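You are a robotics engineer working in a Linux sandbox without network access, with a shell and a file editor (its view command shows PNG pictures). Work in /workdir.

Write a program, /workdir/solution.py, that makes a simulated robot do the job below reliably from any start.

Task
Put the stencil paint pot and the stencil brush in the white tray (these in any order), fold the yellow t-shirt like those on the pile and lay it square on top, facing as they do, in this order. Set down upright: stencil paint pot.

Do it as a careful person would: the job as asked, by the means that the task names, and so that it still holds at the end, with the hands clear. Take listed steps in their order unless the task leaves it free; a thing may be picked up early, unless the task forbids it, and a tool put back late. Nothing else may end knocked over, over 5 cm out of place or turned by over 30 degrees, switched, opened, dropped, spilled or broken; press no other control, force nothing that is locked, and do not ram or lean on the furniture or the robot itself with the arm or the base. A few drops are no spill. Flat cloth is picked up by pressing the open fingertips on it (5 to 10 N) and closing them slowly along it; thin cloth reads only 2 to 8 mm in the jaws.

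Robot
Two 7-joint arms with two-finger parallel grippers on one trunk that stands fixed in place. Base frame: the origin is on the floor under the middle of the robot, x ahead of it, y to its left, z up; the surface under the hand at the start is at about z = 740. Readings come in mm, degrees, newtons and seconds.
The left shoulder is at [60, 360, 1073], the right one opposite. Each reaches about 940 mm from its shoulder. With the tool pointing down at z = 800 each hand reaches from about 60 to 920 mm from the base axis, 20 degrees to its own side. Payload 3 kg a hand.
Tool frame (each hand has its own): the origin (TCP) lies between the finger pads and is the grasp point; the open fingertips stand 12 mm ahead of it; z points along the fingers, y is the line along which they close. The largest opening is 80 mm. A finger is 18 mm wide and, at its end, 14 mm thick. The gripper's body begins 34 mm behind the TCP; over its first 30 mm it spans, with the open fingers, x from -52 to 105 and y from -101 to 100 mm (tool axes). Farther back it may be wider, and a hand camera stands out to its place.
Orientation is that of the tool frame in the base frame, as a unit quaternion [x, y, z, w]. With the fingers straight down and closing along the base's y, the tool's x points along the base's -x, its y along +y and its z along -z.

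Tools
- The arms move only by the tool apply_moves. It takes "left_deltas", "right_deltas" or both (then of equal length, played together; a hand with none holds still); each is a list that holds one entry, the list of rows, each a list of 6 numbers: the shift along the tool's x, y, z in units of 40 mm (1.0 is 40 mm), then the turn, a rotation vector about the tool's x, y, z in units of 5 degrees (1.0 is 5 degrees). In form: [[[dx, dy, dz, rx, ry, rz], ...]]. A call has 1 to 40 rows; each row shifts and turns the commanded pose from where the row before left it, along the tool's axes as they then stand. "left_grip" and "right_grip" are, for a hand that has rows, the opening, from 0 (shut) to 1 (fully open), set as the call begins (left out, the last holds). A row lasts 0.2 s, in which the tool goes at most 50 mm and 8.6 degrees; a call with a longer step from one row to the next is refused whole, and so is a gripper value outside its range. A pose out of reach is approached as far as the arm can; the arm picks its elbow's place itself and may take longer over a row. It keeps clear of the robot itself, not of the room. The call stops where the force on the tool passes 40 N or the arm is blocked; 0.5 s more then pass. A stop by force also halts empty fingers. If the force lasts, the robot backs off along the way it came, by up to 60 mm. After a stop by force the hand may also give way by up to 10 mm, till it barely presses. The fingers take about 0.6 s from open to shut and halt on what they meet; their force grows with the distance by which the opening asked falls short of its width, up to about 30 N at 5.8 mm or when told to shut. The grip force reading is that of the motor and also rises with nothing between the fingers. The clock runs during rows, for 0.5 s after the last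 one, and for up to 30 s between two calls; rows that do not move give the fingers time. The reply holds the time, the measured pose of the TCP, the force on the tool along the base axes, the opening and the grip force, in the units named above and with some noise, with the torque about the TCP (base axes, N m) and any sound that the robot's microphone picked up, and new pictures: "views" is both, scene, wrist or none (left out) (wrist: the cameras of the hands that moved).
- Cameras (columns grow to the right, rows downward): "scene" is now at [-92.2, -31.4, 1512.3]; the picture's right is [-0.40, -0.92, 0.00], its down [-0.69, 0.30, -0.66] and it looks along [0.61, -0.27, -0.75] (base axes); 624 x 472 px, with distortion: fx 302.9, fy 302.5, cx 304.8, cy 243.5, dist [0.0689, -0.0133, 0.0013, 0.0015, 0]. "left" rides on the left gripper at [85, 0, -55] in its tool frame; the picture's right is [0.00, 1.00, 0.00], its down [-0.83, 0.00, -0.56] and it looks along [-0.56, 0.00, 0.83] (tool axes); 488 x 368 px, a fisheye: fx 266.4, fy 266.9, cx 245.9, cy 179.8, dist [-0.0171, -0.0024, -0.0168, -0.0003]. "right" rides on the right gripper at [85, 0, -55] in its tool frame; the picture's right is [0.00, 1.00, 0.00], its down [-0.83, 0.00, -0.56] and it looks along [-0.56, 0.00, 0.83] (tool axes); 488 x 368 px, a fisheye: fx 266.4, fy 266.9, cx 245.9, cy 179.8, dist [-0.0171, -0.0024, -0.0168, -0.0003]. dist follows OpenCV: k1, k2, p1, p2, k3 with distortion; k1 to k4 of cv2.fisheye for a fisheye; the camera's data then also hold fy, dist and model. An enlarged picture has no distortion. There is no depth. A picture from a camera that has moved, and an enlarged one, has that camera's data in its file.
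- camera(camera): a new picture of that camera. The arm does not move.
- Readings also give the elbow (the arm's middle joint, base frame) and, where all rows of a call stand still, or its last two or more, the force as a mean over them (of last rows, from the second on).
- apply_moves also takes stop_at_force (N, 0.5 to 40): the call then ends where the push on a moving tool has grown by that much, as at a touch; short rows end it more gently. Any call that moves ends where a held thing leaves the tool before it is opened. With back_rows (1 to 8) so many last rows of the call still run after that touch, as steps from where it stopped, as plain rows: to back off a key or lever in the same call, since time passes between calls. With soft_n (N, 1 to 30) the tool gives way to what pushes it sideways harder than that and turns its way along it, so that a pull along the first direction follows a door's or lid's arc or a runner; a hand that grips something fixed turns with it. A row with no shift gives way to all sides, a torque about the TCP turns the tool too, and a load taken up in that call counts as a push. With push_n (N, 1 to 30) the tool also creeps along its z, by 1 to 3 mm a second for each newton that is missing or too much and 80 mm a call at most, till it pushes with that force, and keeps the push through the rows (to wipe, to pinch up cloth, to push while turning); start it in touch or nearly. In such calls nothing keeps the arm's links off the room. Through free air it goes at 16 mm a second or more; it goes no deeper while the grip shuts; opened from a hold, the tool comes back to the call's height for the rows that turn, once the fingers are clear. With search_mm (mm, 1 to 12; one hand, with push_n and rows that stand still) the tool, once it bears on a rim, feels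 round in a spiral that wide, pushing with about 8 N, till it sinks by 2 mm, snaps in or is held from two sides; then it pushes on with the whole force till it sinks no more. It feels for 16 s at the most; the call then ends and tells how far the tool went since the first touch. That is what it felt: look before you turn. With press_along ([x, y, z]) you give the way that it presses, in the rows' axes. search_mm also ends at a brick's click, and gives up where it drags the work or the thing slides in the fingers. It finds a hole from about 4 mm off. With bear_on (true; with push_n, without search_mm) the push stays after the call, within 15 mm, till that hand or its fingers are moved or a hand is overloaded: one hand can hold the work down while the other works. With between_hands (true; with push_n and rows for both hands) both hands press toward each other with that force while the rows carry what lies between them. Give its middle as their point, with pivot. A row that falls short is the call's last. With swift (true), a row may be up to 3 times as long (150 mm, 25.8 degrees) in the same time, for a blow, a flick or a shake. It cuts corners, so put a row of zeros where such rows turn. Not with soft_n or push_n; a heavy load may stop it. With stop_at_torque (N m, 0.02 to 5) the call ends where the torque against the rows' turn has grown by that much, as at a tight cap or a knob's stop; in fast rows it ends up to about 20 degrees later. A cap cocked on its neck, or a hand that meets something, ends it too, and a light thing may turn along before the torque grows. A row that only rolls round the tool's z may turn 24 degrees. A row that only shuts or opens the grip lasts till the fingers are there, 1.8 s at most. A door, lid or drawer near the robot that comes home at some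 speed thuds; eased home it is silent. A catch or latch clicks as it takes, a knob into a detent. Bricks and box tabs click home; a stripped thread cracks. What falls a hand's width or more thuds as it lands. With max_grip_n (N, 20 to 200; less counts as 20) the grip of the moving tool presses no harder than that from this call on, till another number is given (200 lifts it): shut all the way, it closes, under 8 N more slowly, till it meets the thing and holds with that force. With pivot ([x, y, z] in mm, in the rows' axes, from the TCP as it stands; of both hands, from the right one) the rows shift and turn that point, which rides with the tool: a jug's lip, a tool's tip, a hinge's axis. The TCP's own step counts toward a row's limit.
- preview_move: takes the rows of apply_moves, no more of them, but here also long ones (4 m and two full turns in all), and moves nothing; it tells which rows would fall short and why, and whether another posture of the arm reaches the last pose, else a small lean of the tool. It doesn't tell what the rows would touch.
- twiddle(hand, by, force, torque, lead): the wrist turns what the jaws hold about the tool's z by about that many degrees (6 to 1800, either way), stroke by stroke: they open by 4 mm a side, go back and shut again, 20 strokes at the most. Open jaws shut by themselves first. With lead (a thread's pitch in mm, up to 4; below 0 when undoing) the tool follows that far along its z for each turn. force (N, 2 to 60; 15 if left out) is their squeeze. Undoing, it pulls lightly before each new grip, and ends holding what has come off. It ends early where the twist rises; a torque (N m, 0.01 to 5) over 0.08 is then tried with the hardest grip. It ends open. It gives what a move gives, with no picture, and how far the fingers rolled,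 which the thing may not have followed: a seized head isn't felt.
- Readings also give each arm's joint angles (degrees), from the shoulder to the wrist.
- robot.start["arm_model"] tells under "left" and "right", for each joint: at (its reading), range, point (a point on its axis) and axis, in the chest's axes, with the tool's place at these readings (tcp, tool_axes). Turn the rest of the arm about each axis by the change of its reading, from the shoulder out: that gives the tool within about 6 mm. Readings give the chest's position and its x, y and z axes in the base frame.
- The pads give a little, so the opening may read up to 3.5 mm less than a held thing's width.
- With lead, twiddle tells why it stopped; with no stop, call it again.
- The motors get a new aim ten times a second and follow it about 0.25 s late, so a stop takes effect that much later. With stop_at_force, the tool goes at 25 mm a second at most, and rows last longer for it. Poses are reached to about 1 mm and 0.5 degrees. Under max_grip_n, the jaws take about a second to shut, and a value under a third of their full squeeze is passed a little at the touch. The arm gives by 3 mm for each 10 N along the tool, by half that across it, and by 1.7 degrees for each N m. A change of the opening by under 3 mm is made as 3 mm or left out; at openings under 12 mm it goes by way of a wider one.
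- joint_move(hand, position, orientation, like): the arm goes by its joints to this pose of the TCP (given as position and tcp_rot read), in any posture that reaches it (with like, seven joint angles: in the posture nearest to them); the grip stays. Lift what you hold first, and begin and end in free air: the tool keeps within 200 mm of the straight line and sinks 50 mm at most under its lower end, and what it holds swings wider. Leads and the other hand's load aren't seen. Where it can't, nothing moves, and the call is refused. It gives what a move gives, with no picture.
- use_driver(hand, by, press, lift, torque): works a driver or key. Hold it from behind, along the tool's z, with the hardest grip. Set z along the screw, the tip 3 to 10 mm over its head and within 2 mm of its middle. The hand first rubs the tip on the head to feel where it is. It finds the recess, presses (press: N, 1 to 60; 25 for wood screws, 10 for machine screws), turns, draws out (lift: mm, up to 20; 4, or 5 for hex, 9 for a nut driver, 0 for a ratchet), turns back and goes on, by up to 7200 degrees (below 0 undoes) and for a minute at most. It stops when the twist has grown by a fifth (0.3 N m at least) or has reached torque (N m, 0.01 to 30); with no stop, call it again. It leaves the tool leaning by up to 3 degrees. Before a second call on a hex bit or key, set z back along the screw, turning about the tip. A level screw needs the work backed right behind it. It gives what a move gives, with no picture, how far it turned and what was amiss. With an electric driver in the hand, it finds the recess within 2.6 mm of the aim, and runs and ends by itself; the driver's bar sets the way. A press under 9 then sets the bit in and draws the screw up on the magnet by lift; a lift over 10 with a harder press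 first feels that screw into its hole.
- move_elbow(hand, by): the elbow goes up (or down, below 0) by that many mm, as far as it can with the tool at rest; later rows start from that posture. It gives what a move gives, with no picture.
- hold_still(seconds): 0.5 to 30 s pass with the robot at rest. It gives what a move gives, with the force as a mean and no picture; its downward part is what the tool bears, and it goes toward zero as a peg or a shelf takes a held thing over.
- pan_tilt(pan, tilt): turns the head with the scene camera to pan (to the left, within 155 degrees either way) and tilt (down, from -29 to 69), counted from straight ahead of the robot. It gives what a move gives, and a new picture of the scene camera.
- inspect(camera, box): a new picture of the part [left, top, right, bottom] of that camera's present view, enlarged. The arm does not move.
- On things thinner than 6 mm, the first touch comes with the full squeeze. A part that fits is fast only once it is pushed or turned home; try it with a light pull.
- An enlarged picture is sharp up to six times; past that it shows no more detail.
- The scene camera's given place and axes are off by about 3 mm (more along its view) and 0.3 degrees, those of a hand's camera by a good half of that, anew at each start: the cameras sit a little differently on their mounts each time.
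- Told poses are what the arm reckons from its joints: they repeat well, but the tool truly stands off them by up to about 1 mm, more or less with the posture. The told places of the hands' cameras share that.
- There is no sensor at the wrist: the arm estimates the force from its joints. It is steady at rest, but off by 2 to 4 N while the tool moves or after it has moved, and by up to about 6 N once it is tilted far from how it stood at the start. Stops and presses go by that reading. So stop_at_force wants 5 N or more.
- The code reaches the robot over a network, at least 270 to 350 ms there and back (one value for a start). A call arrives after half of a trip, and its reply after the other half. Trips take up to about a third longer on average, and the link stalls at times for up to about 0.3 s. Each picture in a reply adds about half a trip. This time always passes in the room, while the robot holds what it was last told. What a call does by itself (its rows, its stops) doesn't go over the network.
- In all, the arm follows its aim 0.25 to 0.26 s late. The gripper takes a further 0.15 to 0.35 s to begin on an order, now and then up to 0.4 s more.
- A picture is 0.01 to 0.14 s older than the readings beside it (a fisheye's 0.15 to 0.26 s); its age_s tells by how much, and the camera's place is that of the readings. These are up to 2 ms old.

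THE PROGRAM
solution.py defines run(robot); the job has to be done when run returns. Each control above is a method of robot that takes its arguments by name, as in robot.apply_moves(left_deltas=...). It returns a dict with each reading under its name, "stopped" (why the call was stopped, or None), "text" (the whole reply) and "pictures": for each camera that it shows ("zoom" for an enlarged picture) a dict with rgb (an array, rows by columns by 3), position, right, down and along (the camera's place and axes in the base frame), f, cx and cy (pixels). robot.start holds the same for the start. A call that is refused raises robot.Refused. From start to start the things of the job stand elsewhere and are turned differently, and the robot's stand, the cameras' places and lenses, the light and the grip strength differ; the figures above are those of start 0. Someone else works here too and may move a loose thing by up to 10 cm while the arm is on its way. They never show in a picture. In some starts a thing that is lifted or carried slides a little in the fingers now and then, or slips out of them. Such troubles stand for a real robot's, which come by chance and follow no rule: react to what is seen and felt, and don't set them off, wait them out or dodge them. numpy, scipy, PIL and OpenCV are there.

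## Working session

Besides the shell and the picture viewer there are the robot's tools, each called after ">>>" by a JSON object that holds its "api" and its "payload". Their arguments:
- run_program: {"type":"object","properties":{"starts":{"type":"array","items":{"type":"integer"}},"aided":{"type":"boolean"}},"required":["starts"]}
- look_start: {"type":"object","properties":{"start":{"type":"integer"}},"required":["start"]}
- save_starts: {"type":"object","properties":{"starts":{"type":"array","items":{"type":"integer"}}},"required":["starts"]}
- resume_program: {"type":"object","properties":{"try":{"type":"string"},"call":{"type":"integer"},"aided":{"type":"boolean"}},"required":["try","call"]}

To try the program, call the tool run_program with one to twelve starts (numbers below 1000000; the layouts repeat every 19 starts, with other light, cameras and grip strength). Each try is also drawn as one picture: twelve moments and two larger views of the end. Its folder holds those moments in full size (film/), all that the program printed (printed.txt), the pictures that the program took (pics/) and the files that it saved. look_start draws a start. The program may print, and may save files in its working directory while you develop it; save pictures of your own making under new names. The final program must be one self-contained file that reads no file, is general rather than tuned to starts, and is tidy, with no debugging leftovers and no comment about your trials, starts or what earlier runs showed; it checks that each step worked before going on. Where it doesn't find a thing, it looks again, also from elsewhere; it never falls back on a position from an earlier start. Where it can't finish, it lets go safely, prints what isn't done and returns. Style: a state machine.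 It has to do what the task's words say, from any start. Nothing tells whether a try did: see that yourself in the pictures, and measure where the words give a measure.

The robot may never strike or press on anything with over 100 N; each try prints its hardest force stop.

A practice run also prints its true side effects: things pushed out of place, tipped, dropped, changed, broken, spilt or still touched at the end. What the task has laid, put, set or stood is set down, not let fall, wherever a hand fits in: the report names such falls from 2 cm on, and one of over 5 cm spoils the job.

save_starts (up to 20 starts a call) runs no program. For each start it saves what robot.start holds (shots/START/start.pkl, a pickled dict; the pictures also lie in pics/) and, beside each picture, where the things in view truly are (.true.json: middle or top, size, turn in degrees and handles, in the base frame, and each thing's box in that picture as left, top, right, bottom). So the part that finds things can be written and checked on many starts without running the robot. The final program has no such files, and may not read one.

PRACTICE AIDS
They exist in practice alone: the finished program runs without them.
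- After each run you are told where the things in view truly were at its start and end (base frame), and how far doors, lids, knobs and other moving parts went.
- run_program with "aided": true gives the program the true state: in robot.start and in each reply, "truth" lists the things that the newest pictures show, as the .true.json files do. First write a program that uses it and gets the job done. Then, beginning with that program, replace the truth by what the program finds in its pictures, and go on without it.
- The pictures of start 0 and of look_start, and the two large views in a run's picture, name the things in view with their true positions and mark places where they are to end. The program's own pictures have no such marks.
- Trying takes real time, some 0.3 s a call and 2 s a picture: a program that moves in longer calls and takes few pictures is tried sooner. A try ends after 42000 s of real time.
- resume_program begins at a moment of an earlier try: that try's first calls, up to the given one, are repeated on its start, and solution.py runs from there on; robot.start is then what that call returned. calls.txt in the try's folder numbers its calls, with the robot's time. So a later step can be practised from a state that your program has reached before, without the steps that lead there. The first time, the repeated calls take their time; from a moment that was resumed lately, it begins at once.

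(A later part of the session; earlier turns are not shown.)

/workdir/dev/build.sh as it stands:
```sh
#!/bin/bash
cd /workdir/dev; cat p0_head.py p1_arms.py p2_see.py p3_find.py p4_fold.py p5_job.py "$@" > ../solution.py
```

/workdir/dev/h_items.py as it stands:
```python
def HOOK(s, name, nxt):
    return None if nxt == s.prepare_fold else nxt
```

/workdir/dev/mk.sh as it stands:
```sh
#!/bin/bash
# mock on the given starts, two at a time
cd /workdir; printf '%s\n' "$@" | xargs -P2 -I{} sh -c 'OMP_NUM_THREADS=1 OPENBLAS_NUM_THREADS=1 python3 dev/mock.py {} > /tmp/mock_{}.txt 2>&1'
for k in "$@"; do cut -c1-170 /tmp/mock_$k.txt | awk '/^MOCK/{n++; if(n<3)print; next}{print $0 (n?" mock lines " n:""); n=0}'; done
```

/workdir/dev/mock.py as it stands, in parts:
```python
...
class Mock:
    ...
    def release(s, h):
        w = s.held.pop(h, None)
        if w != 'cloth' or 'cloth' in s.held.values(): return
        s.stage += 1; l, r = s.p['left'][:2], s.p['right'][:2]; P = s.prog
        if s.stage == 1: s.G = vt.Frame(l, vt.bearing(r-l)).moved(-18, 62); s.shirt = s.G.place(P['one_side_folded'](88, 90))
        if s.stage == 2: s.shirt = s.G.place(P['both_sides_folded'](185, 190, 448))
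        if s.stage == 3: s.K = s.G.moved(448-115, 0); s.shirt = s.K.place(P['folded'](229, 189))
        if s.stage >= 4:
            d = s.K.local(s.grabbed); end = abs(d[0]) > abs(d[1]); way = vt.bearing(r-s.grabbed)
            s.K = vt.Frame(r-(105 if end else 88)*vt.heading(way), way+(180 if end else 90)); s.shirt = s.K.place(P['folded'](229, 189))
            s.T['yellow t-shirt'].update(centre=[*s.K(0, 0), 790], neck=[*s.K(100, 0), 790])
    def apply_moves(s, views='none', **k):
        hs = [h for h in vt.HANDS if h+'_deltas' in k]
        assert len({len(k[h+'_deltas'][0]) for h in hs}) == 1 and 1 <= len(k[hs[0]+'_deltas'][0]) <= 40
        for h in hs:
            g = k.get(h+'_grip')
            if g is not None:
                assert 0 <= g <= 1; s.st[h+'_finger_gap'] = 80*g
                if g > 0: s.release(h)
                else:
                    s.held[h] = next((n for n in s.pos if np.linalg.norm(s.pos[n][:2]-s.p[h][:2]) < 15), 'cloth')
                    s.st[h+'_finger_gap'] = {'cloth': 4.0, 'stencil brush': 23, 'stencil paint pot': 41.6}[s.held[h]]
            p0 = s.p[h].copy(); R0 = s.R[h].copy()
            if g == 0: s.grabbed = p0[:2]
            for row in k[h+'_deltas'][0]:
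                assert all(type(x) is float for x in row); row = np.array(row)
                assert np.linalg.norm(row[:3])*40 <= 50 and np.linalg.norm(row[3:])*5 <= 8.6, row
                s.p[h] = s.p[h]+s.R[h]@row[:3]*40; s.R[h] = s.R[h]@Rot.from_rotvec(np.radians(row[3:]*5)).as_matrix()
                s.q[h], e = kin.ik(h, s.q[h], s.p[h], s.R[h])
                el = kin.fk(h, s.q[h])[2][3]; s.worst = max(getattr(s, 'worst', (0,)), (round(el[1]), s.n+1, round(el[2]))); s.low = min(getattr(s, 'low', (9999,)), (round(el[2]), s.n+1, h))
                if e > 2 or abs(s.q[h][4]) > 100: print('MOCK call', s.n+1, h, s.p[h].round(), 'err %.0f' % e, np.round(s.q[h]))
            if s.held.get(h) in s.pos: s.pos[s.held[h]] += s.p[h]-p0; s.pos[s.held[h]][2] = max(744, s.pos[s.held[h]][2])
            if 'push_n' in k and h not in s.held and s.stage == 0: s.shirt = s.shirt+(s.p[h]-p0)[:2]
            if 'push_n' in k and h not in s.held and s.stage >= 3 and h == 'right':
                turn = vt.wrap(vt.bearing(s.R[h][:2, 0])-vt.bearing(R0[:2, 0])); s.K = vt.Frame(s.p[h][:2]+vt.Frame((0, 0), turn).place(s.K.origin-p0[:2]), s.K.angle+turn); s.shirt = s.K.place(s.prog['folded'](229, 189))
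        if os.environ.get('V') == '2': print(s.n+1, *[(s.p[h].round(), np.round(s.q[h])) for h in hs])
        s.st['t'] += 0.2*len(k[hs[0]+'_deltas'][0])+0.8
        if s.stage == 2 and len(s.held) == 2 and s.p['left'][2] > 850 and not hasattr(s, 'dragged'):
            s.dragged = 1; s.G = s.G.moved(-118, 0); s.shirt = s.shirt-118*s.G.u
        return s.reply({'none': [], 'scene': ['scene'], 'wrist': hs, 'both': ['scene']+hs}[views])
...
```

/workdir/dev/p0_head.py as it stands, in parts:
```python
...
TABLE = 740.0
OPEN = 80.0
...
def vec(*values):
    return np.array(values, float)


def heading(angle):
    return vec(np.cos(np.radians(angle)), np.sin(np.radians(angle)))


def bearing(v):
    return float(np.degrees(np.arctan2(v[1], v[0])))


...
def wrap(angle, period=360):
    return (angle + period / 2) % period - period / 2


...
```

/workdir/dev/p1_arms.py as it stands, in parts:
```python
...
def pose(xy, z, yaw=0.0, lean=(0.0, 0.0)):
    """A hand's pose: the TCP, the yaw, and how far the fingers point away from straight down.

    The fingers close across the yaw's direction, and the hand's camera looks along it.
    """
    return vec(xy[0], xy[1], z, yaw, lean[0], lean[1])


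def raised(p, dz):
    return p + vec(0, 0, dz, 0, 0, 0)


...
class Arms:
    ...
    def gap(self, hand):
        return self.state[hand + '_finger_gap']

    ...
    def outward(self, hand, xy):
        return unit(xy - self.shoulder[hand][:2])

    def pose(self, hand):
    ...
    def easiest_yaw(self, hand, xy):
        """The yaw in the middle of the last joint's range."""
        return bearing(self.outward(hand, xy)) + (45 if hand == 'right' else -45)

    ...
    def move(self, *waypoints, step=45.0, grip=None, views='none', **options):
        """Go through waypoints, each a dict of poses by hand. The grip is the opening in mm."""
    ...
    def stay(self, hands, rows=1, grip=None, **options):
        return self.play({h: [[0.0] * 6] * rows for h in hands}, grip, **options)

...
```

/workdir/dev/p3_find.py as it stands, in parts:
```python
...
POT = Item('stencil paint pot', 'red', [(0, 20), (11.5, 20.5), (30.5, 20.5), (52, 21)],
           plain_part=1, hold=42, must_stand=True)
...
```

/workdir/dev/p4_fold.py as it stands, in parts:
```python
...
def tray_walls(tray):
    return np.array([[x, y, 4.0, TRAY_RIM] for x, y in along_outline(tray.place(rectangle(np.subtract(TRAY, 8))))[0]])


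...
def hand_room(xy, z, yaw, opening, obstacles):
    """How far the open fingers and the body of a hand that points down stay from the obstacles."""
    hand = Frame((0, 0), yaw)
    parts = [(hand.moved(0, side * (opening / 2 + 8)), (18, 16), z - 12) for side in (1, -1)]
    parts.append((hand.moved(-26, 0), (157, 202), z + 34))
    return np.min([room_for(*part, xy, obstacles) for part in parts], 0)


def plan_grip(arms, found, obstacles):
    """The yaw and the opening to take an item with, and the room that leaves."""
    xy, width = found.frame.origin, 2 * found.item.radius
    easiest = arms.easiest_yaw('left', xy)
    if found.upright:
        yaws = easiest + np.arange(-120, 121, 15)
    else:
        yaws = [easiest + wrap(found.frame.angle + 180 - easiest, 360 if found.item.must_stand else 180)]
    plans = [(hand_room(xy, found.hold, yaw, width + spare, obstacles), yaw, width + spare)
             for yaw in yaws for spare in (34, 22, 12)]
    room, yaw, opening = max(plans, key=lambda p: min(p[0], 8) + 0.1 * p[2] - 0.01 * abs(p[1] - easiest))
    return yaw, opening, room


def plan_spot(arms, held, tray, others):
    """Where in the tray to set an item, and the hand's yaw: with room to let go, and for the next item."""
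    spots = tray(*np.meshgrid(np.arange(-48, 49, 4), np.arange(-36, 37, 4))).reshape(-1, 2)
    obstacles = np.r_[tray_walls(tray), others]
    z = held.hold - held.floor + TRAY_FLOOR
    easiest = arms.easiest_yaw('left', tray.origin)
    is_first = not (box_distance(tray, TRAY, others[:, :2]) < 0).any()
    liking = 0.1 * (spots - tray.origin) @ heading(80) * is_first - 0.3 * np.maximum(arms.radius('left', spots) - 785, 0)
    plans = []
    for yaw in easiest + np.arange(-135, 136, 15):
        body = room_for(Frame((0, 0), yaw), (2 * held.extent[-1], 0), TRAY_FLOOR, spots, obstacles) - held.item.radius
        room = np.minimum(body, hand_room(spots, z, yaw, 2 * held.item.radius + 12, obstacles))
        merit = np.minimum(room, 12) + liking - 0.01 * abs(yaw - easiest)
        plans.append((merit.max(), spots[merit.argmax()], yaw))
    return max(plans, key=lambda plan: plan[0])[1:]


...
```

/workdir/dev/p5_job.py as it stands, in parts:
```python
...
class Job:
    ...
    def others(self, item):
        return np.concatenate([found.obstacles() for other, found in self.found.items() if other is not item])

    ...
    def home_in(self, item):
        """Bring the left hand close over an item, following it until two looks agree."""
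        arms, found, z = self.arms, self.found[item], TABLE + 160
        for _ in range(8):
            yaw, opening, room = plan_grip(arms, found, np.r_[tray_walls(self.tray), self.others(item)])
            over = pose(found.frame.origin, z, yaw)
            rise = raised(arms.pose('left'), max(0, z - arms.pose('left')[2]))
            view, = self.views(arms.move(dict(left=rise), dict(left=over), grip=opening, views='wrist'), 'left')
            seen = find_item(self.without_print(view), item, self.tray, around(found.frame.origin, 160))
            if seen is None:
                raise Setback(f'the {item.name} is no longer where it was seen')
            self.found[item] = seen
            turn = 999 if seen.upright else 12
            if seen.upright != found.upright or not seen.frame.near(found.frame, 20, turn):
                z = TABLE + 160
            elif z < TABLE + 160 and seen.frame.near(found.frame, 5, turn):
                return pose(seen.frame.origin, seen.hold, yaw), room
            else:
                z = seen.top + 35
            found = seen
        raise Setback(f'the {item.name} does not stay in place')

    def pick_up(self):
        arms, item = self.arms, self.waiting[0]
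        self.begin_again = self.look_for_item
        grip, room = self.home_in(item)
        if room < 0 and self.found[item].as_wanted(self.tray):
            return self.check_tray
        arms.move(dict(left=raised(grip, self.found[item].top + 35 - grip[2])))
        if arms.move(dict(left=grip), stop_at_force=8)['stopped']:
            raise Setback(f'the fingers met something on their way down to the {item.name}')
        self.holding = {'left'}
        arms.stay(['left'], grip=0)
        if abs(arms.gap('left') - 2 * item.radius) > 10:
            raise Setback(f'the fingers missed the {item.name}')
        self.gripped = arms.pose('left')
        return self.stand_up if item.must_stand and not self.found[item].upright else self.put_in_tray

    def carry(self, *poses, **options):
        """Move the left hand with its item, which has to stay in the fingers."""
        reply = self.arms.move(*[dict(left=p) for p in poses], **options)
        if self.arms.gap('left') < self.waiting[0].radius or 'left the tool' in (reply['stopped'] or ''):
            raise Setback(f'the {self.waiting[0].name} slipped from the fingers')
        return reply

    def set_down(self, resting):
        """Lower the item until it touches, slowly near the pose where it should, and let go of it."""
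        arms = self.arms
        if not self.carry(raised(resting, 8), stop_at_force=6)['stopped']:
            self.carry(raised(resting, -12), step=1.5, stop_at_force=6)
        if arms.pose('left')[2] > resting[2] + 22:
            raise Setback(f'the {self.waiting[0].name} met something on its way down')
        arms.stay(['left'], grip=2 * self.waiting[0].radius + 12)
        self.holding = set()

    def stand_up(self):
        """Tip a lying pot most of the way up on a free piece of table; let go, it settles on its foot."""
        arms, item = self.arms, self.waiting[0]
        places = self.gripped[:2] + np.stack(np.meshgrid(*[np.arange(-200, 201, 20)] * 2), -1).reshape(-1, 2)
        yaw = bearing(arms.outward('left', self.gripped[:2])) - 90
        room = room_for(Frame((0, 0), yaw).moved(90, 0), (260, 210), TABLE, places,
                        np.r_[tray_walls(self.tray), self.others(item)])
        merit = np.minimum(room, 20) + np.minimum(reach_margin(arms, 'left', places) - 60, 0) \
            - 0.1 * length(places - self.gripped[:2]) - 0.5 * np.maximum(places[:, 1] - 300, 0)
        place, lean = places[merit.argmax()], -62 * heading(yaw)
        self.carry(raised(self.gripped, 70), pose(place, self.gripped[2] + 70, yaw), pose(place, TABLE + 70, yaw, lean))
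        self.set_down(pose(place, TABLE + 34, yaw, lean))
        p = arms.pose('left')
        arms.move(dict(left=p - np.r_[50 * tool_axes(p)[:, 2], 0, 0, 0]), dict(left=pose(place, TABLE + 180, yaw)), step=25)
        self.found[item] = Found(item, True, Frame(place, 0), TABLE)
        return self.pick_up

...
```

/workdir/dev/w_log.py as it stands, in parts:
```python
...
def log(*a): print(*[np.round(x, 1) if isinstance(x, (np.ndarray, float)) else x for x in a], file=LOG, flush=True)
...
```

```bash
cd /workdir/dev && python3 - <<'EOF'
p='p4_fold.py'; s=open(p).read()
a=s.index('def plan_grip'); b=s.index('def plan_spot')
s=s[:a]+'''def plan_grip(arms, found, obstacles, liked_yaw):
    """The yaw and the opening to take an item with, and the room that leaves."""
    item, xy, angle = found.item, found.frame.origin, found.frame.angle
    easiest = arms.easiest_yaw('left', xy)
    if found.upright:
        grips = [(yaw, 2 * item.radius, 0.01 * abs(yaw - liked_yaw)) for yaw in easiest + np.arange(-135, 136, 15)]
    elif item.must_stand:       # across it with the camera at its top, or for want of room by its ends
        grips = [(easiest + wrap(angle + 180 - easiest), 2 * item.radius, 0),
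                 (easiest + wrap(angle + 90 - easiest, 180), item.length, 9)]
    else:
        grips = [(easiest + wrap(angle - easiest, 180), 2 * item.radius, 0)]
    plans = []
    for yaw, width, dislike in grips:
        for opening in np.minimum(width + vec(34, 22, 12), OPEN):
            room = hand_room(xy, found.hold, yaw, opening, obstacles)
            plans.append((min(room, 8) + 0.1 * (opening - width) - dislike, yaw, opening, room))
    return max(plans)[1:]


'''+s[b:]
open(p,'w').write(s)
p='p5_job.py'; s=open(p).read()
def rep(a,b):
    global s
    assert a in s, a
    s=s.replace(a,b)
rep('''            yaw, opening, room = plan_grip(arms, found, np.r_[tray_walls(self.tray), self.others(item)])
''','''            _, last_yaw = plan_spot(arms, found, self.tray, self.others(item))
            yaw, opening, room = plan_grip(arms, found, np.r_[tray_walls(self.tray), self.others(item)], last_yaw)
''')
rep("if abs(arms.gap('left') - 2 * item.radius) > 10:","if not -10 < arms.gap('left') - 2 * item.radius < 14:")
rep("arms.stay(['left'], grip=2 * self.waiting[0].radius + 12)","arms.stay(['left'], grip=arms.gap('left') + 14)")
rep('''        """Tip a lying pot most of the way up on a free piece of table; let go, it settles on its foot."""
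''','''        """Tip a lying pot most of the way up on a free piece of table; let go, it settles on its foot.

        Held by its ends it is only laid there, to be taken anew.
        """
''')
rep('''        place, lean = places[merit.argmax()], -62 * heading(yaw)
        self.carry(raised(self.gripped, 70), pose(place, self.gripped[2] + 70, yaw), pose(place, TABLE + 70, yaw, lean))
        self.set_down(pose(place, TABLE + 34, yaw, lean))
''','''        by_ends = arms.gap('left') > item.radius + item.length / 2
        place, lean, z = places[merit.argmax()], (0 if by_ends else -62) * heading(yaw), TABLE + (23 if by_ends else 33)
        self.carry(raised(self.gripped, 55), pose(place, self.gripped[2] + 55, yaw), pose(place, TABLE + 65, yaw, lean))
        self.set_down(pose(place, z, yaw, lean))
''')
open(p,'w').write(s)
EOF
cat > rep.py <<'EOF'
def edit(p, *pairs):
    p='/workdir/dev/'+p; s=open(p).read()
    for a,b in zip(pairs[::2],pairs[1::2]):
        assert s.count(a)==1, (s.count(a), a)
        s=s.replace(a,b)
    open(p,'w').write(s)
EOF
cat > h_tip2.py <<'EOF'
def HOOK(s, name, nxt):
    if name == 'pick_up' and s.waiting[0] is POT and not hasattr(s, 'tipped'):
        s.tipped = 1; a = s.arms; g = s.gripped
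        xy = plan_spot(a, s.found[POT], s.tray, s.others(POT))[0] + 8*heading(START*77)
        yaw = bearing(a.outward('left', xy)) + (START % 3 - 1)*20
        lean = 62*heading(yaw)
        s.carry(raised(g, 70), pose(g[:2], g[2]+90, yaw), pose(xy, TABLE+130, yaw, lean), pose(xy-10*heading(yaw), TABLE+72, yaw, lean))
        a.stay(['left'], grip=70); s.holding = set(); p = a.pose('left')
        a.move(dict(left=raised(p, 100)), dict(left=pose(xy, TABLE+200, yaw)))
        return s.look_for_item
    return None if nxt == s.prepare_fold else nxt
EOF
sed -i 's/s.pos\[s.held\[h\]\]\[2\] = max(744, s.pos\[s.held\[h\]\]\[2\])/s.pos[s.held[h]][2] = max(744, s.pos[s.held[h]][2])/; s/        w = s.held.pop(h, None)/        w = s.held.pop(h, None)\n        if w in s.pos: s.pos[w][2] = 744/' mock.py
./build.sh w_log.py h_tip2.py && ./mk.sh 0 1 2 3 4 5 6 7 8 9 10 11
```

```text
Not done: fold the t-shirt; lay the t-shirt square on the pile
start 0 calls 35 t 71 elbow y (347, 3, 1398) z (1133, 31, 'left')
Not done: fold the t-shirt; lay the t-shirt square on the pile
start 1 calls 29 t 57 elbow y (348, 2, 1388) z (1218, 10, 'left')
Not done: fold the t-shirt; lay the t-shirt square on the pile
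start 2 calls 33 t 63 elbow y (357, 33, 1249) z (1175, 30, 'left')
Setback: the fingers missed the stencil paint pot
Setback: the fingers missed the stencil paint pot
Setback: the fingers missed the stencil paint pot
Setback: the fingers missed the stencil paint pot
Setback: the fingers missed the stencil paint pot
Setback: the fingers missed the stencil paint pot
Stopping: too many attempts to pick up
Not done: put the stencil paint pot in the tray; fold the t-shirt; lay the t-shirt square on the pile
start 3 calls 92 t 156 elbow y (350, 20, 1243) z (1116, 87, 'left')
Setback: the fingers missed the stencil paint pot
Setback: the fingers missed the stencil paint pot
Setback: the fingers missed the stencil paint pot
Setback: the fingers missed the stencil paint pot
Setback: the fingers missed the stencil paint pot
Setback: the fingers missed the stencil paint pot
Stopping: too many attempts to pick up
Not done: put the stencil paint pot in the tray; fold the t-shirt; lay the t-shirt square on the pile
start 4 calls 92 t 158 elbow y (352, 1, 1398) z (1128, 9, 'left')
Setback: the fingers missed the stencil paint pot
Not done: fold the t-shirt; lay the t-shirt square on the pile
start 5 calls 39 t 73 elbow y (360, 4, 1367) z (1208, 30, 'left')
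Not done: fold the t-shirt; lay the t-shirt square on the pile
start 6 calls 32 t 61 elbow y (352, 22, 1398) z (1184, 9, 'left')
Not done: fold the t-shirt; lay the t-shirt square on the pile
start 7 calls 32 t 65 elbow y (354, 22, 1398) z (1123, 29, 'left')
Not done: fold the t-shirt; lay the t-shirt square on the pile
start 8 calls 33 t 63 elbow y (355, 23, 1398) z (1158, 30, 'left')
Setback: the fingers missed the stencil paint pot
Setback: the fingers missed the stencil paint pot
Setback: the fingers missed the stencil paint pot
Not done: fold the t-shirt; lay the t-shirt square on the pile
start 9 calls 66 t 121 elbow y (362, 56, 1398) z (1222, 41, 'left')
Not done: fold the t-shirt; lay the t-shirt square on the pile
start 10 calls 32 t 64 elbow y (347, 22, 1398) z (1207, 29, 'left')
Not done: fold the t-shirt; lay the t-shirt square on the pile
start 11 calls 26 t 52 elbow y (355, 23, 1398) z (1223, 10, 'left')
```

```bash
cd /workdir/dev && sed -n '/STATE look_for_item/,$p' /tmp/mock/x_start3/log.txt | head -16 | cut -c1-120; ./build.sh w_log.py h_items.py && ./mk.sh 2 3 4 9; ./build.sh w_log.py h_tip2.py
```

```text
STATE look_for_item
   21 apply t 42.0 w2 | l 540 210 1100 0 0 0 F0.0 gap 45.0 q [13 -9  4  1 64] el [ 347 1398] | r 570 -480 1100 -0 0 0 F0
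   item stencil paint pot (True, '[784.3  82.2] -7.9') truth ([785.3578143688029, 82.1019764490268, 766.0], 0) ERR 1.1
STATE pick_up
   22 apply t 45.2 w2 | l 784 82 900 69 0 0 F0.0 gap 76.0 q [21 54  0  0 65] el [ 251 1192]  left
   item stencil paint pot (True, '[784.9  81.5] 1.5') truth ([785.3578143688029, 82.1019764490268, 766.0], 0) ERR 0.8
   23 apply t 47.0 w3 | l 785 82 831 69 -0 -0 F0.0 gap 76.0 q [21 60  0  0 60] el [ 247 1159]  left
   item stencil paint pot (True, '[781.5  71.7] 14.6') truth ([785.3578143688029, 82.1019764490268, 766.0], 0) ERR 11.1
   24 apply t 48.6 w3 | l 782 72 831 68 -0 -0 F0.0 gap 64.0 q [22 60  0  0 60] el [ 243 1159]  left
   item stencil paint pot (True, '[779.6  66.8] 3.9') truth ([785.3578143688029, 82.1019764490268, 766.0], 0) ERR 16.3
   25 apply t 50.2 w3 | l 780 67 831 68 -0 -0 F0.0 gap 54.0 q [22 60  0  0 60] el [ 241 1159]  left
   item stencil paint pot (True, '[778.7  65.6] 4.0') truth ([785.3578143688029, 82.1019764490268, 766.0], 0) ERR 17.7
   26 apply t 51.2 w3 | l 779 66 831 68 0 0 F0.0 gap 54.0 q [22 60  0  0 60] el [ 241 1159] 
   27 apply t 52.4 w3 | l 779 66 786 68 -0 -0 F0.0 gap 54.0 q [22 65  0  0 57] el [ 238 1132] 
   28 apply t 53.4 w3 | l 779 66 786 68 -0 -0 F0.0 gap 4.0 q [22 65  0  0 57] el [ 238 1132] 
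RAISED Setback('the fingers missed the stencil paint pot')
Not done: fold the t-shirt; lay the t-shirt square on the pile
start 2 calls 24 t 46 elbow y (357, 2, 1394) z (1174, 21, 'left')
Not done: fold the t-shirt; lay the t-shirt square on the pile
start 3 calls 23 t 45 elbow y (347, 2, 1398) z (1104, 20, 'left')
Not done: fold the t-shirt; lay the t-shirt square on the pile
start 4 calls 23 t 45 elbow y (352, 1, 1398) z (1128, 9, 'left')
Not done: fold the t-shirt; lay the t-shirt square on the pile
start 9 calls 24 t 48 elbow y (357, 8, 1298) z (1228, 21, 'left')
```

>>> {"api": "run_program", "payload": {"starts": [114,115,118,119,120,122,123,125], "aided": true}}

```text
start 114: the program ran to its end; ended at 88 s after 36 calls; force stops 1, the hardest at 40 N; side effects: none; picture: runs/018_start114/film.png
truly, at the start (base frame, mm): stencil paint pot middle [577.0, 27.0, 766.0], turned 112.0 degrees; white tray inside top [755.0, 33.0, 744.0], turned -117.0 degrees; stencil brush middle [429.0, -153.0, 782.0], turned -145.0 degrees; yellow t-shirt middle [659.0, -396.0, 742.0], its own corners (two of the hem, then the upper outer ends) [[423.0, -236.0, 742.0], [432.0, -569.0, 742.0], [781.0, -645.0, 743.0], [767.0, -140.0, 743.0]], the middle of its top edge [862.0, -390.0, 742.0], 100% lying open; white tray middle [755.0, 33.0, 760.0], turned -117.0 degrees
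truly, at the end (base frame, mm): stencil paint pot middle [741.0, 7.0, 770.0], turned 12.0 degrees; white tray inside top [755.0, 33.0, 744.0], turned -117.0 degrees; stencil brush middle [748.0, 78.0, 786.0], turned -146.0 degrees; yellow t-shirt middle [659.0, -396.0, 742.0], its own corners (two of the hem, then the upper outer ends) [[423.0, -236.0, 742.0], [432.0, -569.0, 742.0], [781.0, -645.0, 743.0], [767.0, -140.0, 743.0]], the middle of its top edge [862.0, -390.0, 742.0], 100% lying open; white tray middle [755.0, 33.0, 760.0], turned -117.0 degrees
Setback: the arm was stopped in row 23 (left hand): the force on the tool passed its limit at 40 N (the readings are from after the stop); the commanded pose is now the measured one
Not done: fold the t-shirt; lay the t-shirt square on the pile

start 115: the program ran to its end; ended at 83 s after 33 calls; force stops 0; side effects: none; picture: runs/018_start115/film.png
truly, at the start (base frame, mm): stencil paint pot middle [467.0, 75.0, 766.0], turned 13.0 degrees; white tray inside top [764.0, 139.0, 744.0], turned -107.0 degrees; stencil brush middle [599.0, 117.0, 782.0], turned 178.0 degrees; yellow t-shirt middle [671.0, -241.0, 742.0], its own corners (two of the hem, then the upper outer ends) [[408.0, -131.0, 742.0], [484.0, -456.0, 742.0], [840.0, -460.0, 743.0], [725.0, 31.0, 743.0]], the middle of its top edge [868.0, -194.0, 742.0], 100% lying open; white tray middle [764.0, 139.0, 760.0], turned -107.0 degrees; folded yellow t-shirt middle [540.0, -590.0, 771.0], turned -115.0 degrees; folded yellow t-shirt middle [549.0, -585.0, 750.0], turned -118.0 degrees
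truly, at the end (base frame, mm): stencil paint pot middle [754.0, 103.0, 770.0], turned -47.0 degrees; white tray inside top [764.0, 139.0, 744.0], turned -107.0 degrees; stencil brush middle [753.0, 186.0, 786.0], turned -175.0 degrees; yellow t-shirt middle [671.0, -241.0, 742.0], its own corners (two of the hem, then the upper outer ends) [[408.0, -131.0, 742.0], [484.0, -456.0, 742.0], [840.0, -460.0, 743.0], [725.0, 31.0, 743.0]], the middle of its top edge [868.0, -194.0, 742.0], 100% lying open; white tray middle [764.0, 139.0, 760.0], turned -107.0 degrees; folded yellow t-shirt middle [540.0, -590.0, 771.0], turned -115.0 degrees; folded yellow t-shirt middle [549.0, -585.0, 750.0], turned -118.0 degrees
Not done: fold the t-shirt; lay the t-shirt square on the pile

start 118: the program ran to its end; ended at 65 s after 25 calls; force stops 0; side effects: none; picture: runs/018_start118/film.png
truly, at the start (base frame, mm): stencil paint pot middle [642.0, 60.0, 766.0], turned -145.0 degrees; white tray inside top [805.0, 196.0, 744.0], turned -98.0 degrees; stencil brush middle [578.0, 274.0, 782.0], turned -46.0 degrees; yellow t-shirt middle [657.0, -246.0, 742.0], its own corners (two of the hem, then the upper outer ends) [[425.0, -80.0, 742.0], [426.0, -413.0, 742.0], [772.0, -498.0, 743.0], [771.0, 7.0, 743.0]], the middle of its top edge [860.0, -245.0, 742.0], 100% lying open; white tray middle [805.0, 196.0, 760.0], turned -98.0 degrees
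truly, at the end (base frame, mm): stencil paint pot middle [819.0, 162.0, 770.0], turned 136.0 degrees; white tray inside top [805.0, 196.0, 744.0], turned -98.0 degrees; stencil brush middle [832.0, 231.0, 786.0], turned -49.0 degrees; yellow t-shirt middle [657.0, -246.0, 742.0], its own corners (two of the hem, then the upper outer ends) [[425.0, -80.0, 742.0], [426.0, -413.0, 742.0], [772.0, -498.0, 743.0], [771.0, 7.0, 743.0]], the middle of its top edge [860.0, -245.0, 742.0], 100% lying open; white tray middle [805.0, 196.0, 760.0], turned -98.0 degrees; folded yellow t-shirt middle [690.0, -726.0, 771.0], turned -63.0 degrees; folded yellow t-shirt middle [697.0, -721.0, 750.0], turned -66.0 degrees
Not done: fold the t-shirt; lay the t-shirt square on the pile

start 119: the program ran to its end; ended at 123 s after 53 calls; force stops 0; side effects: none; picture: runs/018_start119/film.png
truly, at the start (base frame, mm): stencil paint pot middle [559.0, 22.0, 766.0], turned 111.0 degrees; white tray inside top [725.0, 159.0, 744.0], turned -73.0 degrees; stencil brush middle [583.0, 368.0, 782.0], turned -22.0 degrees; yellow t-shirt middle [788.0, -217.0, 742.0], its own corners (two of the hem, then the upper outer ends) [[534.0, -88.0, 742.0], [585.0, -417.0, 742.0], [940.0, -448.0, 743.0], [862.0, 50.0, 743.0]], the middle of its top edge [989.0, -186.0, 742.0], 100% lying open; white tray middle [725.0, 159.0, 760.0], turned -73.0 degrees; folded yellow t-shirt middle [624.0, -537.0, 771.0], turned -100.0 degrees; folded yellow t-shirt middle [634.0, -539.0, 750.0], turned -103.0 degrees
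truly, at the end (base frame, mm): stencil paint pot middle [731.0, 129.0, 770.0], turned -131.0 degrees; white tray inside top [725.0, 159.0, 744.0], turned -73.0 degrees; stencil brush middle [724.0, 181.0, 757.0], turned -108.0 degrees; yellow t-shirt middle [788.0, -217.0, 742.0], its own corners (two of the hem, then the upper outer ends) [[534.0, -88.0, 742.0], [585.0, -417.0, 742.0], [940.0, -448.0, 743.0], [862.0, 50.0, 743.0]], the middle of its top edge [989.0, -186.0, 742.0], 100% lying open; white tray middle [725.0, 159.0, 760.0], turned -73.0 degrees; folded yellow t-shirt middle [624.0, -537.0, 771.0], turned -100.0 degrees; folded yellow t-shirt middle [634.0, -539.0, 750.0], turned -103.0 degrees
Setback: the stencil brush slipped from the fingers
Setback: the stencil brush slipped from the fingers
Not done: fold the t-shirt; lay the t-shirt square on the pile

start 120: the program ran to its end; ended at 91 s after 35 calls; force stops 0; side effects: none; picture: runs/018_start120/film.png
truly, at the start (base frame, mm): stencil paint pot middle [473.0, 173.0, 766.0], turned -66.0 degrees; white tray inside top [731.0, 85.0, 744.0], turned -172.0 degrees; stencil brush middle [592.0, 1.0, 782.0], turned 94.0 degrees; yellow t-shirt middle [687.0, -309.0, 742.0], its own corners (two of the hem, then the upper outer ends) [[444.0, -161.0, 742.0], [469.0, -493.0, 742.0], [821.0, -552.0, 743.0], [783.0, -49.0, 743.0]], the middle of its top edge [890.0, -294.0, 742.0], 100% lying open; white tray middle [731.0, 85.0, 760.0], turned -172.0 degrees
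truly, at the end (base frame, mm): stencil paint pot middle [820.0, 180.0, 770.0], turned 103.0 degrees; white tray inside top [836.0, 125.0, 744.0], turned 61.0 degrees; stencil brush middle [843.0, 77.0, 786.0], turned -38.0 degrees; yellow t-shirt middle [687.0, -309.0, 742.0], its own corners (two of the hem, then the upper outer ends) [[444.0, -161.0, 742.0], [469.0, -493.0, 742.0], [821.0, -552.0, 743.0], [783.0, -49.0, 743.0]], the middle of its top edge [890.0, -294.0, 742.0], 100% lying open; white tray middle [836.0, 125.0, 760.0], turned 61.0 degrees
Not done: fold the t-shirt; lay the t-shirt square on the pile

start 122: the program ran to its end; ended at 66 s after 25 calls; force stops 0; side effects: none; picture: runs/018_start122/film.png
truly, at the start (base frame, mm): stencil paint pot middle [432.0, -70.0, 766.0], turned -68.0 degrees; white tray inside top [739.0, 60.0, 744.0], turned -83.0 degrees; stencil brush middle [530.0, 245.0, 782.0], turned 38.0 degrees; yellow t-shirt middle [743.0, -324.0, 742.0], its own corners (two of the hem, then the upper outer ends) [[504.0, -168.0, 742.0], [520.0, -501.0, 742.0], [870.0, -570.0, 743.0], [846.0, -66.0, 743.0]], the middle of its top edge [946.0, -314.0, 742.0], 100% lying open; white tray middle [739.0, 60.0, 760.0], turned -83.0 degrees
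truly, at the end (base frame, mm): stencil paint pot middle [758.0, 41.0, 770.0], turned -115.0 degrees; white tray inside top [739.0, 60.0, 744.0], turned -83.0 degrees; stencil brush middle [767.0, 101.0, 786.0], turned 42.0 degrees; yellow t-shirt middle [743.0, -324.0, 742.0], its own corners (two of the hem, then the upper outer ends) [[504.0, -168.0, 742.0], [520.0, -501.0, 742.0], [870.0, -570.0, 743.0], [846.0, -66.0, 743.0]], the middle of its top edge [946.0, -314.0, 742.0], 100% lying open; white tray middle [739.0, 60.0, 760.0], turned -83.0 degrees; folded yellow t-shirt middle [616.0, -688.0, 771.0], turned -95.0 degrees; folded yellow t-shirt middle [626.0, -690.0, 750.0], turned -98.0 degrees
Not done: fold the t-shirt; lay the t-shirt square on the pile

start 123: the program ran to its end; ended at 68 s after 26 calls; force stops 0; side effects: stencil paint pot was let fall 2 cm into its place; picture: runs/018_start123/film.png
truly, at the start (base frame, mm): stencil paint pot middle [482.0, 235.0, 766.0], turned -61.0 degrees; white tray inside top [712.0, 219.0, 744.0], turned -81.0 degrees; stencil brush middle [418.0, 282.0, 782.0], turned -26.0 degrees; yellow t-shirt middle [649.0, -182.0, 742.0], its own corners (two of the hem, then the upper outer ends) [[415.0, -19.0, 742.0], [420.0, -352.0, 742.0], [767.0, -433.0, 743.0], [759.0, 72.0, 743.0]], the middle of its top edge [852.0, -179.0, 742.0], 100% lying open; white tray middle [712.0, 219.0, 760.0], turned -81.0 degrees
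truly, at the end (base frame, mm): stencil paint pot middle [716.0, 176.0, 770.0], turned -169.0 degrees; white tray inside top [712.0, 219.0, 744.0], turned -81.0 degrees; stencil brush middle [736.0, 262.0, 786.0], turned -28.0 degrees; yellow t-shirt middle [649.0, -182.0, 742.0], its own corners (two of the hem, then the upper outer ends) [[415.0, -19.0, 742.0], [420.0, -352.0, 742.0], [767.0, -433.0, 743.0], [759.0, 72.0, 743.0]], the middle of its top edge [852.0, -179.0, 742.0], 100% lying open; white tray middle [712.0, 219.0, 760.0], turned -81.0 degrees; folded yellow t-shirt middle [692.0, -670.0, 771.0], turned -56.0 degrees; folded yellow t-shirt middle [697.0, -664.0, 750.0], turned -58.0 degrees
Not done: fold the t-shirt; lay the t-shirt square on the pile

start 125: the program ran to its end; ended at 67 s after 25 calls; force stops 0; side effects: stencil paint pot was let fall 3 cm into its place; picture: runs/018_start125/film.png
truly, at the start (base frame, mm): stencil paint pot middle [639.0, 10.0, 766.0], turned 168.0 degrees; white tray inside top [767.0, 199.0, 744.0], turned -112.0 degrees; stencil brush middle [508.0, 241.0, 782.0], turned 101.0 degrees; yellow t-shirt middle [696.0, -222.0, 742.0], its own corners (two of the hem, then the upper outer ends) [[440.0, -97.0, 742.0], [496.0, -425.0, 742.0], [852.0, -451.0, 743.0], [767.0, 46.0, 743.0]], the middle of its top edge [896.0, -187.0, 742.0], 100% lying open; white tray middle [767.0, 199.0, 760.0], turned -112.0 degrees
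truly, at the end (base frame, mm): stencil paint pot middle [768.0, 169.0, 770.0], turned 113.0 degrees; white tray inside top [767.0, 199.0, 744.0], turned -112.0 degrees; stencil brush middle [758.0, 245.0, 786.0], turned 104.0 degrees; yellow t-shirt middle [696.0, -222.0, 742.0], its own corners (two of the hem, then the upper outer ends) [[440.0, -97.0, 742.0], [496.0, -425.0, 742.0], [852.0, -451.0, 743.0], [767.0, 46.0, 743.0]], the middle of its top edge [896.0, -187.0, 742.0], 100% lying open; white tray middle [767.0, 199.0, 760.0], turned -112.0 degrees; folded yellow t-shirt middle [625.0, -636.0, 771.0], turned -76.0 degrees; folded yellow t-shirt middle [635.0, -624.0, 750.0], turned -79.0 degrees
Not done: fold the t-shirt; lay the t-shirt square on the pile
```

```bash
cd /workdir && cat > dev/lg.sh <<'EOF'
#!/bin/bash
# lg.sh RUN START [from-pattern]: compact log
sed -n "/${3:-.}/,\$p" /workdir/runs/$1_start$2/log.txt | sed 's/ q \[[^]]*\] el \[[^]]*\]//g; s/ w[0-9]* / /; s/apply //; s/stencil //; s/paint //; s/stopped in //; s/ (left hand)//; s/ (right hand)//; s/the force on the tool/force/; s/^ *//' | cut -c1-${W:-125}
EOF
chmod +x dev/lg.sh; for k in 118 120 123; do echo == $k; dev/lg.sh 018 $k 'STATE look_for' | head -24; done; echo == 114; dev/lg.sh 018 114 | grep -B4 -A3 RAISED; echo == 119;  dev/lg.sh 018 119 | grep -v "^STATE" | sed -n 6,60p
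```

```text
== 118
STATE look_for_item
21 t 52.6 | l 540 211 1099 -0 0 -0 F-0.4 gap 44.8 | r 570 -480 1100 0 0 0 F2.2 gap 44.9  scene right left
item pot (True, '[817.3 160.4] -0.7') truth ([819.0, 162.0, 770.0], 0) ERR 2.3
STATE pick_up
22 t 56.8 | l 816 160 899 60 -0 -0 F-0.7 gap 53.8  left
item pot (True, '[818.3 160.5] 6.4') truth ([819.0, 162.0, 770.0], 0) ERR 1.6
23 t 59.0 | l 819 161 831 61 -0 -0 F-0.6 gap 53.8  left
item pot (True, '[817.7 161.3] 3.3') truth ([819.0, 162.0, 770.0], 0) ERR 1.5
STATE check_tray
24 t 60.6 | l 818 161 890 61 -0 -0 F-1.2 gap 53.8 
25 t 64.8 | l 795 213 940 -57 0 0 F-1.1 gap 79.8  left
item pot (True, '[818.8 161.6] 9.6') truth ([819.0, 162.0, 770.0], 0) ERR 0.4
tray [805.2 196.4] 81.8 [805.0, 196.0, 760.0]
== 120
STATE look_for_item
22 t 53.1 | l 540 210 1100 0 -0 -0 F-1.5 gap 45.0 | r 570 -480 1100 0 0 0 F0.1 gap 45.0  scene right left
item pot (True, '[692.   47.3] 3.1') truth ([697.0, 52.0, 770.0], 0) ERR 6.8
STATE pick_up
23 t 57.1 | l 692 47 900 4 0 0 F-3.0 gap 75.9  left
item pot (True, '[694.1  50.6] 3.6') truth ([697.0, 52.0, 770.0], 0) ERR 3.2
24 t 59.3 | l 694 51 831 4 -0 -0 F-1.4 gap 75.9  left
item pot (True, '[695.1  51.3] 3.1') truth ([697.0, 52.0, 770.0], 0) ERR 2.1
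25 t 60.7 | l 695 52 831 4 0 0 F-2.7 gap 75.9 
26 t 63.4 | l 695 51 786 4 -0 -0 F-1.3 gap 75.9 
27 t 69.2 | l 694 51 787 4 -0 -0 F1.5 gap 44.4 
STATE put_in_tray
28 t 71.7 | l 697 81 836 23 -0 -0 F-4.5 gap 44.4  left
29 t 75.5 | l 722 174 838 -47 -1 -0 F-4.3 gap 44.4  left
30 t 79.3 | l 820 183 838 -120 0 1 F-4.0 gap 44.4  left
31 t 82.0 | l 821 183 794 -120 -0 0 F-4.2 gap 44.4 
32 t 85.0 | l 822 183 787 -120 -0 0 F-2.4 gap 44.4 STOP row 11: force changed by as muc
33 t 86.4 | l 821 183 786 -120 -0 0 F-2.2 gap 58.5 
STATE check_tray
34 t 87.8 | l 820 183 890 -120 -0 0 F-4.1 gap 58.5 
35 t 90.7 | l 819 127 940 -63 1 -1 F-2.4 gap 80.1  left
item pot (True, '[818.  182.3] 4.2') truth ([820.0, 180.0, 770.0], 0) ERR 3.1
tray [834.6 127. ] -119.7 [836.0, 125.0, 760.0]
== 123
STATE look_for_item
22 t 56.0 | l 540 212 1099 -0 0 -0 F0.5 gap 45.0 | r 570 -480 1100 0 0 0 F-0.1 gap 45.0  scene right left
item pot (True, '[714.2 172.5] 2.4') truth ([716.0, 176.0, 770.0], 0) ERR 4.0
STATE pick_up
23 t 59.8 | l 714 172 900 44 -0 0 F-1.1 gap 75.9  left
item pot (True, '[717.7 174.6] 4.8') truth ([716.0, 176.0, 770.0], 0) ERR 2.2
24 t 62.0 | l 718 176 831 44 -0 -0 F1.0 gap 75.9  left
item pot (True, '[717.1 175.1] 12.8') truth ([716.0, 176.0, 770.0], 0) ERR 1.4
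STATE check_tray
25 t 63.5 | l 718 175 890 44 -0 -0 F2.8 gap 75.9 
26 t 67.4 | l 696 236 941 -57 -0 0 F0.7 gap 80.1  left
item pot (True, '[712.8 174.7] 4.4') truth ([716.0, 176.0, 770.0], 0) ERR 3.4
tray [707.1 218.9] -81.2 [712.0, 219.0, 760.0]
== 114
== 119
3 t 8.3 | l 583 366 900 -59 -0 -0 F-1.5 gap 60.8  left
item brush (True, '[582.3 365.8] 5.8') truth ([583.0, 368.0, 782.0], 0) ERR 2.3
4 t 10.3 | l 583 366 860 -59 -0 -0 F-1.2 gap 60.8  left
item brush (True, '[581.9 366.5] -1.4') truth ([583.0, 368.0, 782.0], 0) ERR 1.8
5 t 11.8 | l 582 366 859 -59 0 0 F-0.9 gap 60.8 
6 t 14.6 | l 582 366 808 -59 -0 -0 F-1.7 gap 60.8 
7 t 16.5 | l 582 366 808 -59 -0 -0 F-1.5 gap 23.2 
8 t 18.1 | l 615 336 863 -60 0 -0 F-2.3 gap 0.0 STOP row 4: the held thing left the tool; the comman left
RAISED Setback('the brush slipped from the fingers')
9 t 19.7 | l 615 335 863 -60 0 -0 F-2.3 gap 0.0 | r 570 -481 1100 0 0 0 F-2.4 gap 44.8 
10 t 21.1 | l 615 335 863 -60 0 -0 F-2.2 gap 22.0 
11 t 22.4 | l 615 336 940 -60 0 -0 F-1.8 gap 22.0 | r 570 -481 1100 0 0 0 F-1.5 gap 44.8 
12 t 25.3 | l 541 210 1101 0 -0 0 F-1.1 gap 44.8 | r 570 -480 1099 -0 0 0 F0.5 gap 44.8  scene right left
item brush (False, '[632.8 406.3] 38.8') truth ([634.0, 410.0, 753.0], 91) ERR 3.8
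13 t 29.5 | l 633 406 899 39 0 -0 F-1.5 gap 60.8  left
item brush (False, '[634.8 410.6] 39.3') truth ([634.0, 410.0, 753.0], 91) ERR 1.0
14 t 32.0 | l 635 410 802 39 0 0 F-1.0 gap 60.8  left
item brush (False, '[635.4 411.4] 39.7') truth ([634.0, 410.0, 753.0], 91) ERR 1.9
15 t 33.5 | l 635 412 801 40 -0 0 F-1.2 gap 60.8 
16 t 36.0 | l 636 411 759 40 -0 -0 F0.2 gap 60.8 
17 t 37.8 | l 636 411 759 39 -0 -0 F0.0 gap 23.6 
18 t 40.2 | l 694 264 814 4 -0 0 F-1.2 gap 0.0 STOP row 8: the held thing left the tool; the comman left
RAISED Setback('the brush slipped from the fingers')
19 t 41.9 | l 693 264 815 4 -0 0 F-1.8 gap 0.0 | r 570 -480 1099 0 0 0 F-0.2 gap 44.8 
20 t 43.3 | l 693 264 815 4 -0 0 F-1.9 gap 22.0 
21 t 44.7 | l 693 263 940 4 -0 0 F-2.0 gap 22.0 | r 570 -480 1099 0 0 0 F-0.4 gap 44.8 
22 t 47.2 | l 541 210 1100 0 -0 0 F-1.2 gap 44.8 | r 570 -480 1099 0 0 0 F-0.1 gap 44.8  scene right left
item brush (False, '[676.1 299.5] 15.8') truth ([678.0, 302.0, 753.0], 91) ERR 3.1
23 t 51.1 | l 676 298 900 16 0 0 F-1.8 gap 60.8  left
item brush (False, '[679.6 302.6] 15.0') truth ([678.0, 302.0, 753.0], 91) ERR 1.7
24 t 53.7 | l 679 302 801 15 -0 0 F-1.0 gap 60.8  left
item brush (False, '[680.1 303.3] 15.7') truth ([678.0, 302.0, 753.0], 91) ERR 2.5
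25 t 55.1 | l 680 303 802 15 -0 0 F-1.8 gap 60.8 
26 t 57.7 | l 680 303 759 15 -0 -0 F-0.8 gap 60.8 
27 t 59.6 | l 680 303 759 15 -0 -0 F-0.9 gap 23.6 
28 t 62.1 | l 724 178 814 -17 0 -0 F-1.5 gap 23.6  left
29 t 64.9 | l 726 179 771 -17 -0 -0 F-1.0 gap 23.6 
30 t 67.7 | l 726 178 763 -17 -1 -1 F-0.7 gap 23.6 STOP row 10: force changed by as muc
31 t 68.9 | l 726 178 763 -17 -1 -1 F-0.8 gap 37.6 
32 t 70.4 | l 725 179 890 -17 -1 -1 F-0.8 gap 37.6 
33 t 72.9 | l 718 175 941 -62 0 0 F-1.1 gap 79.6  left
item brush (False, '[722.1 179.6] 342.8') truth ([724.0, 179.0, 756.0], 91) ERR 2.0
tray [723.7 157.3] -72.9 [725.0, 159.0, 760.0]
34 t 76.0 | l 560 21 900 -64 -0 -0 F-1.1 gap 75.6  left
item pot (True, '[558.7  20.8] 3.4') truth ([559.0, 22.0, 766.0], 0) ERR 1.3
35 t 78.3 | l 559 21 827 -64 0 0 F-0.8 gap 75.6  left
item pot (True, '[558.5  21.3] 4.3') truth ([559.0, 22.0, 766.0], 0) ERR 0.9
36 t 79.6 | l 559 22 827 -64 -0 -0 F-1.5 gap 75.6 
37 t 82.3 | l 558 21 782 -64 0 0 F-0.6 gap 75.6 
38 t 84.4 | l 558 21 782 -64 0 0 F-0.9 gap 41.6 
39 t 89.0 | l 715 128 812 1 30 12 F-1.4 gap 41.6 
40 t 90.5 | l 715 129 812 1 30 12 F0.7 gap 69.6 
41 t 92.9 | l 726 129 940 1 0 0 F-1.4 gap 69.6 
42 t 95.4 | l 540 211 1100 0 -0 -0 F-0.5 gap 44.8 | r 570 -480 1100 -0 0 0 F0.2 gap 44.8  scene right left
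item pot (True, '[744.4 138.8] 0.1') truth ([744.0, 140.0, 770.0], 0) ERR 1.2
```

```bash
cd /workdir && for k in 114 115; do echo == $k; dev/lg.sh 018 $k 'STATE look_for' | grep -v "^STATE" | head -12; done; dev/lg.sh 018 119 | tail -22 | head -10
```

```text
== 114
24 t 58.2 | l 540 210 1100 -0 0 -0 F0.4 gap 45.4 | r 570 -480 1100 0 0 0 F1.2 gap 45.1  scene right left
item pot (True, '[741.3 -10.2] 3.9') truth ([744.0, -9.0, 770.0], 0) ERR 2.9
25 t 62.2 | l 741 -10 899 62 -0 -0 F0.1 gap 54.3  left
item pot (True, '[741.8  -9.8] 3.6') truth ([744.0, -9.0, 770.0], 0) ERR 2.3
26 t 64.3 | l 742 -10 831 62 0 0 F0.7 gap 54.3  left
item pot (True, '[741.5  -9.2] 2.7') truth ([744.0, -9.0, 770.0], 0) ERR 2.5
27 t 65.6 | l 742 -9 831 62 0 0 F0.6 gap 54.3 
28 t 68.2 | l 741 -10 786 61 0 -0 F1.6 gap 54.3 
29 t 70.0 | l 741 -10 786 61 0 -0 F1.2 gap 41.6 
30 t 72.2 | l 741 4 837 65 0 -0 F-0.5 gap 41.6  left
31 t 74.9 | l 741 5 794 65 0 -0 F1.0 gap 41.6 
32 t 77.7 | l 741 4 786 66 0 -0 F0.5 gap 41.3 STOP row 10: force changed by as muc
== 115
22 t 54.5 | l 540 210 1100 -0 -0 -0 F0.1 gap 45.0 | r 570 -480 1100 0 0 0 F1.2 gap 45.0  scene right left
item pot (True, '[767.4  89.8] 18.0') truth ([766.0, 91.0, 770.0], 0) ERR 1.9
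23 t 58.5 | l 768 91 900 54 0 0 F-0.7 gap 54.0  left
item pot (True, '[766.5  90.4] 7.9') truth ([766.0, 91.0, 770.0], 0) ERR 0.8
24 t 60.7 | l 767 90 831 54 -0 -0 F-0.1 gap 54.0  left
item pot (True, '[766.1  90.9] 11.8') truth ([766.0, 91.0, 770.0], 0) ERR 0.1
25 t 62.0 | l 767 90 831 54 -0 -0 F0.0 gap 54.0 
26 t 64.7 | l 766 92 785 54 0 0 F0.3 gap 54.0 
27 t 66.7 | l 766 92 786 54 0 0 F-0.2 gap 41.8 
28 t 69.3 | l 755 104 837 72 0 0 F-0.7 gap 41.8  left
29 t 72.1 | l 755 103 794 73 -0 0 F0.4 gap 41.8 
30 t 75.0 | l 756 103 786 73 -0 0 F1.2 gap 41.8 STOP row 10: force changed by as muc
41 t 92.9 | l 726 129 940 1 0 0 F-1.4 gap 69.6 
STATE look_for_item
42 t 95.4 | l 540 211 1100 0 -0 -0 F-0.5 gap 44.8 | r 570 -480 1100 -0 0 0 F0.2 gap 44.8  scene right left
item pot (True, '[744.4 138.8] 0.1') truth ([744.0, 140.0, 770.0], 0) ERR 1.2
STATE pick_up
43 t 99.3 | l 744 138 900 -33 0 0 F-0.9 gap 53.6  left
item pot (True, '[744.9 138.7] 3.1') truth ([744.0, 140.0, 770.0], 0) ERR 1.6
44 t 103.5 | l 745 138 831 -123 0 -0 F-0.8 gap 53.6  left
item pot (True, '[740.6 139.8] -2.5') truth ([744.0, 140.0, 770.0], 0) ERR 3.4
45 t 104.8 | l 742 140 832 -123 -0 0 F-0.1 gap 53.6 
```

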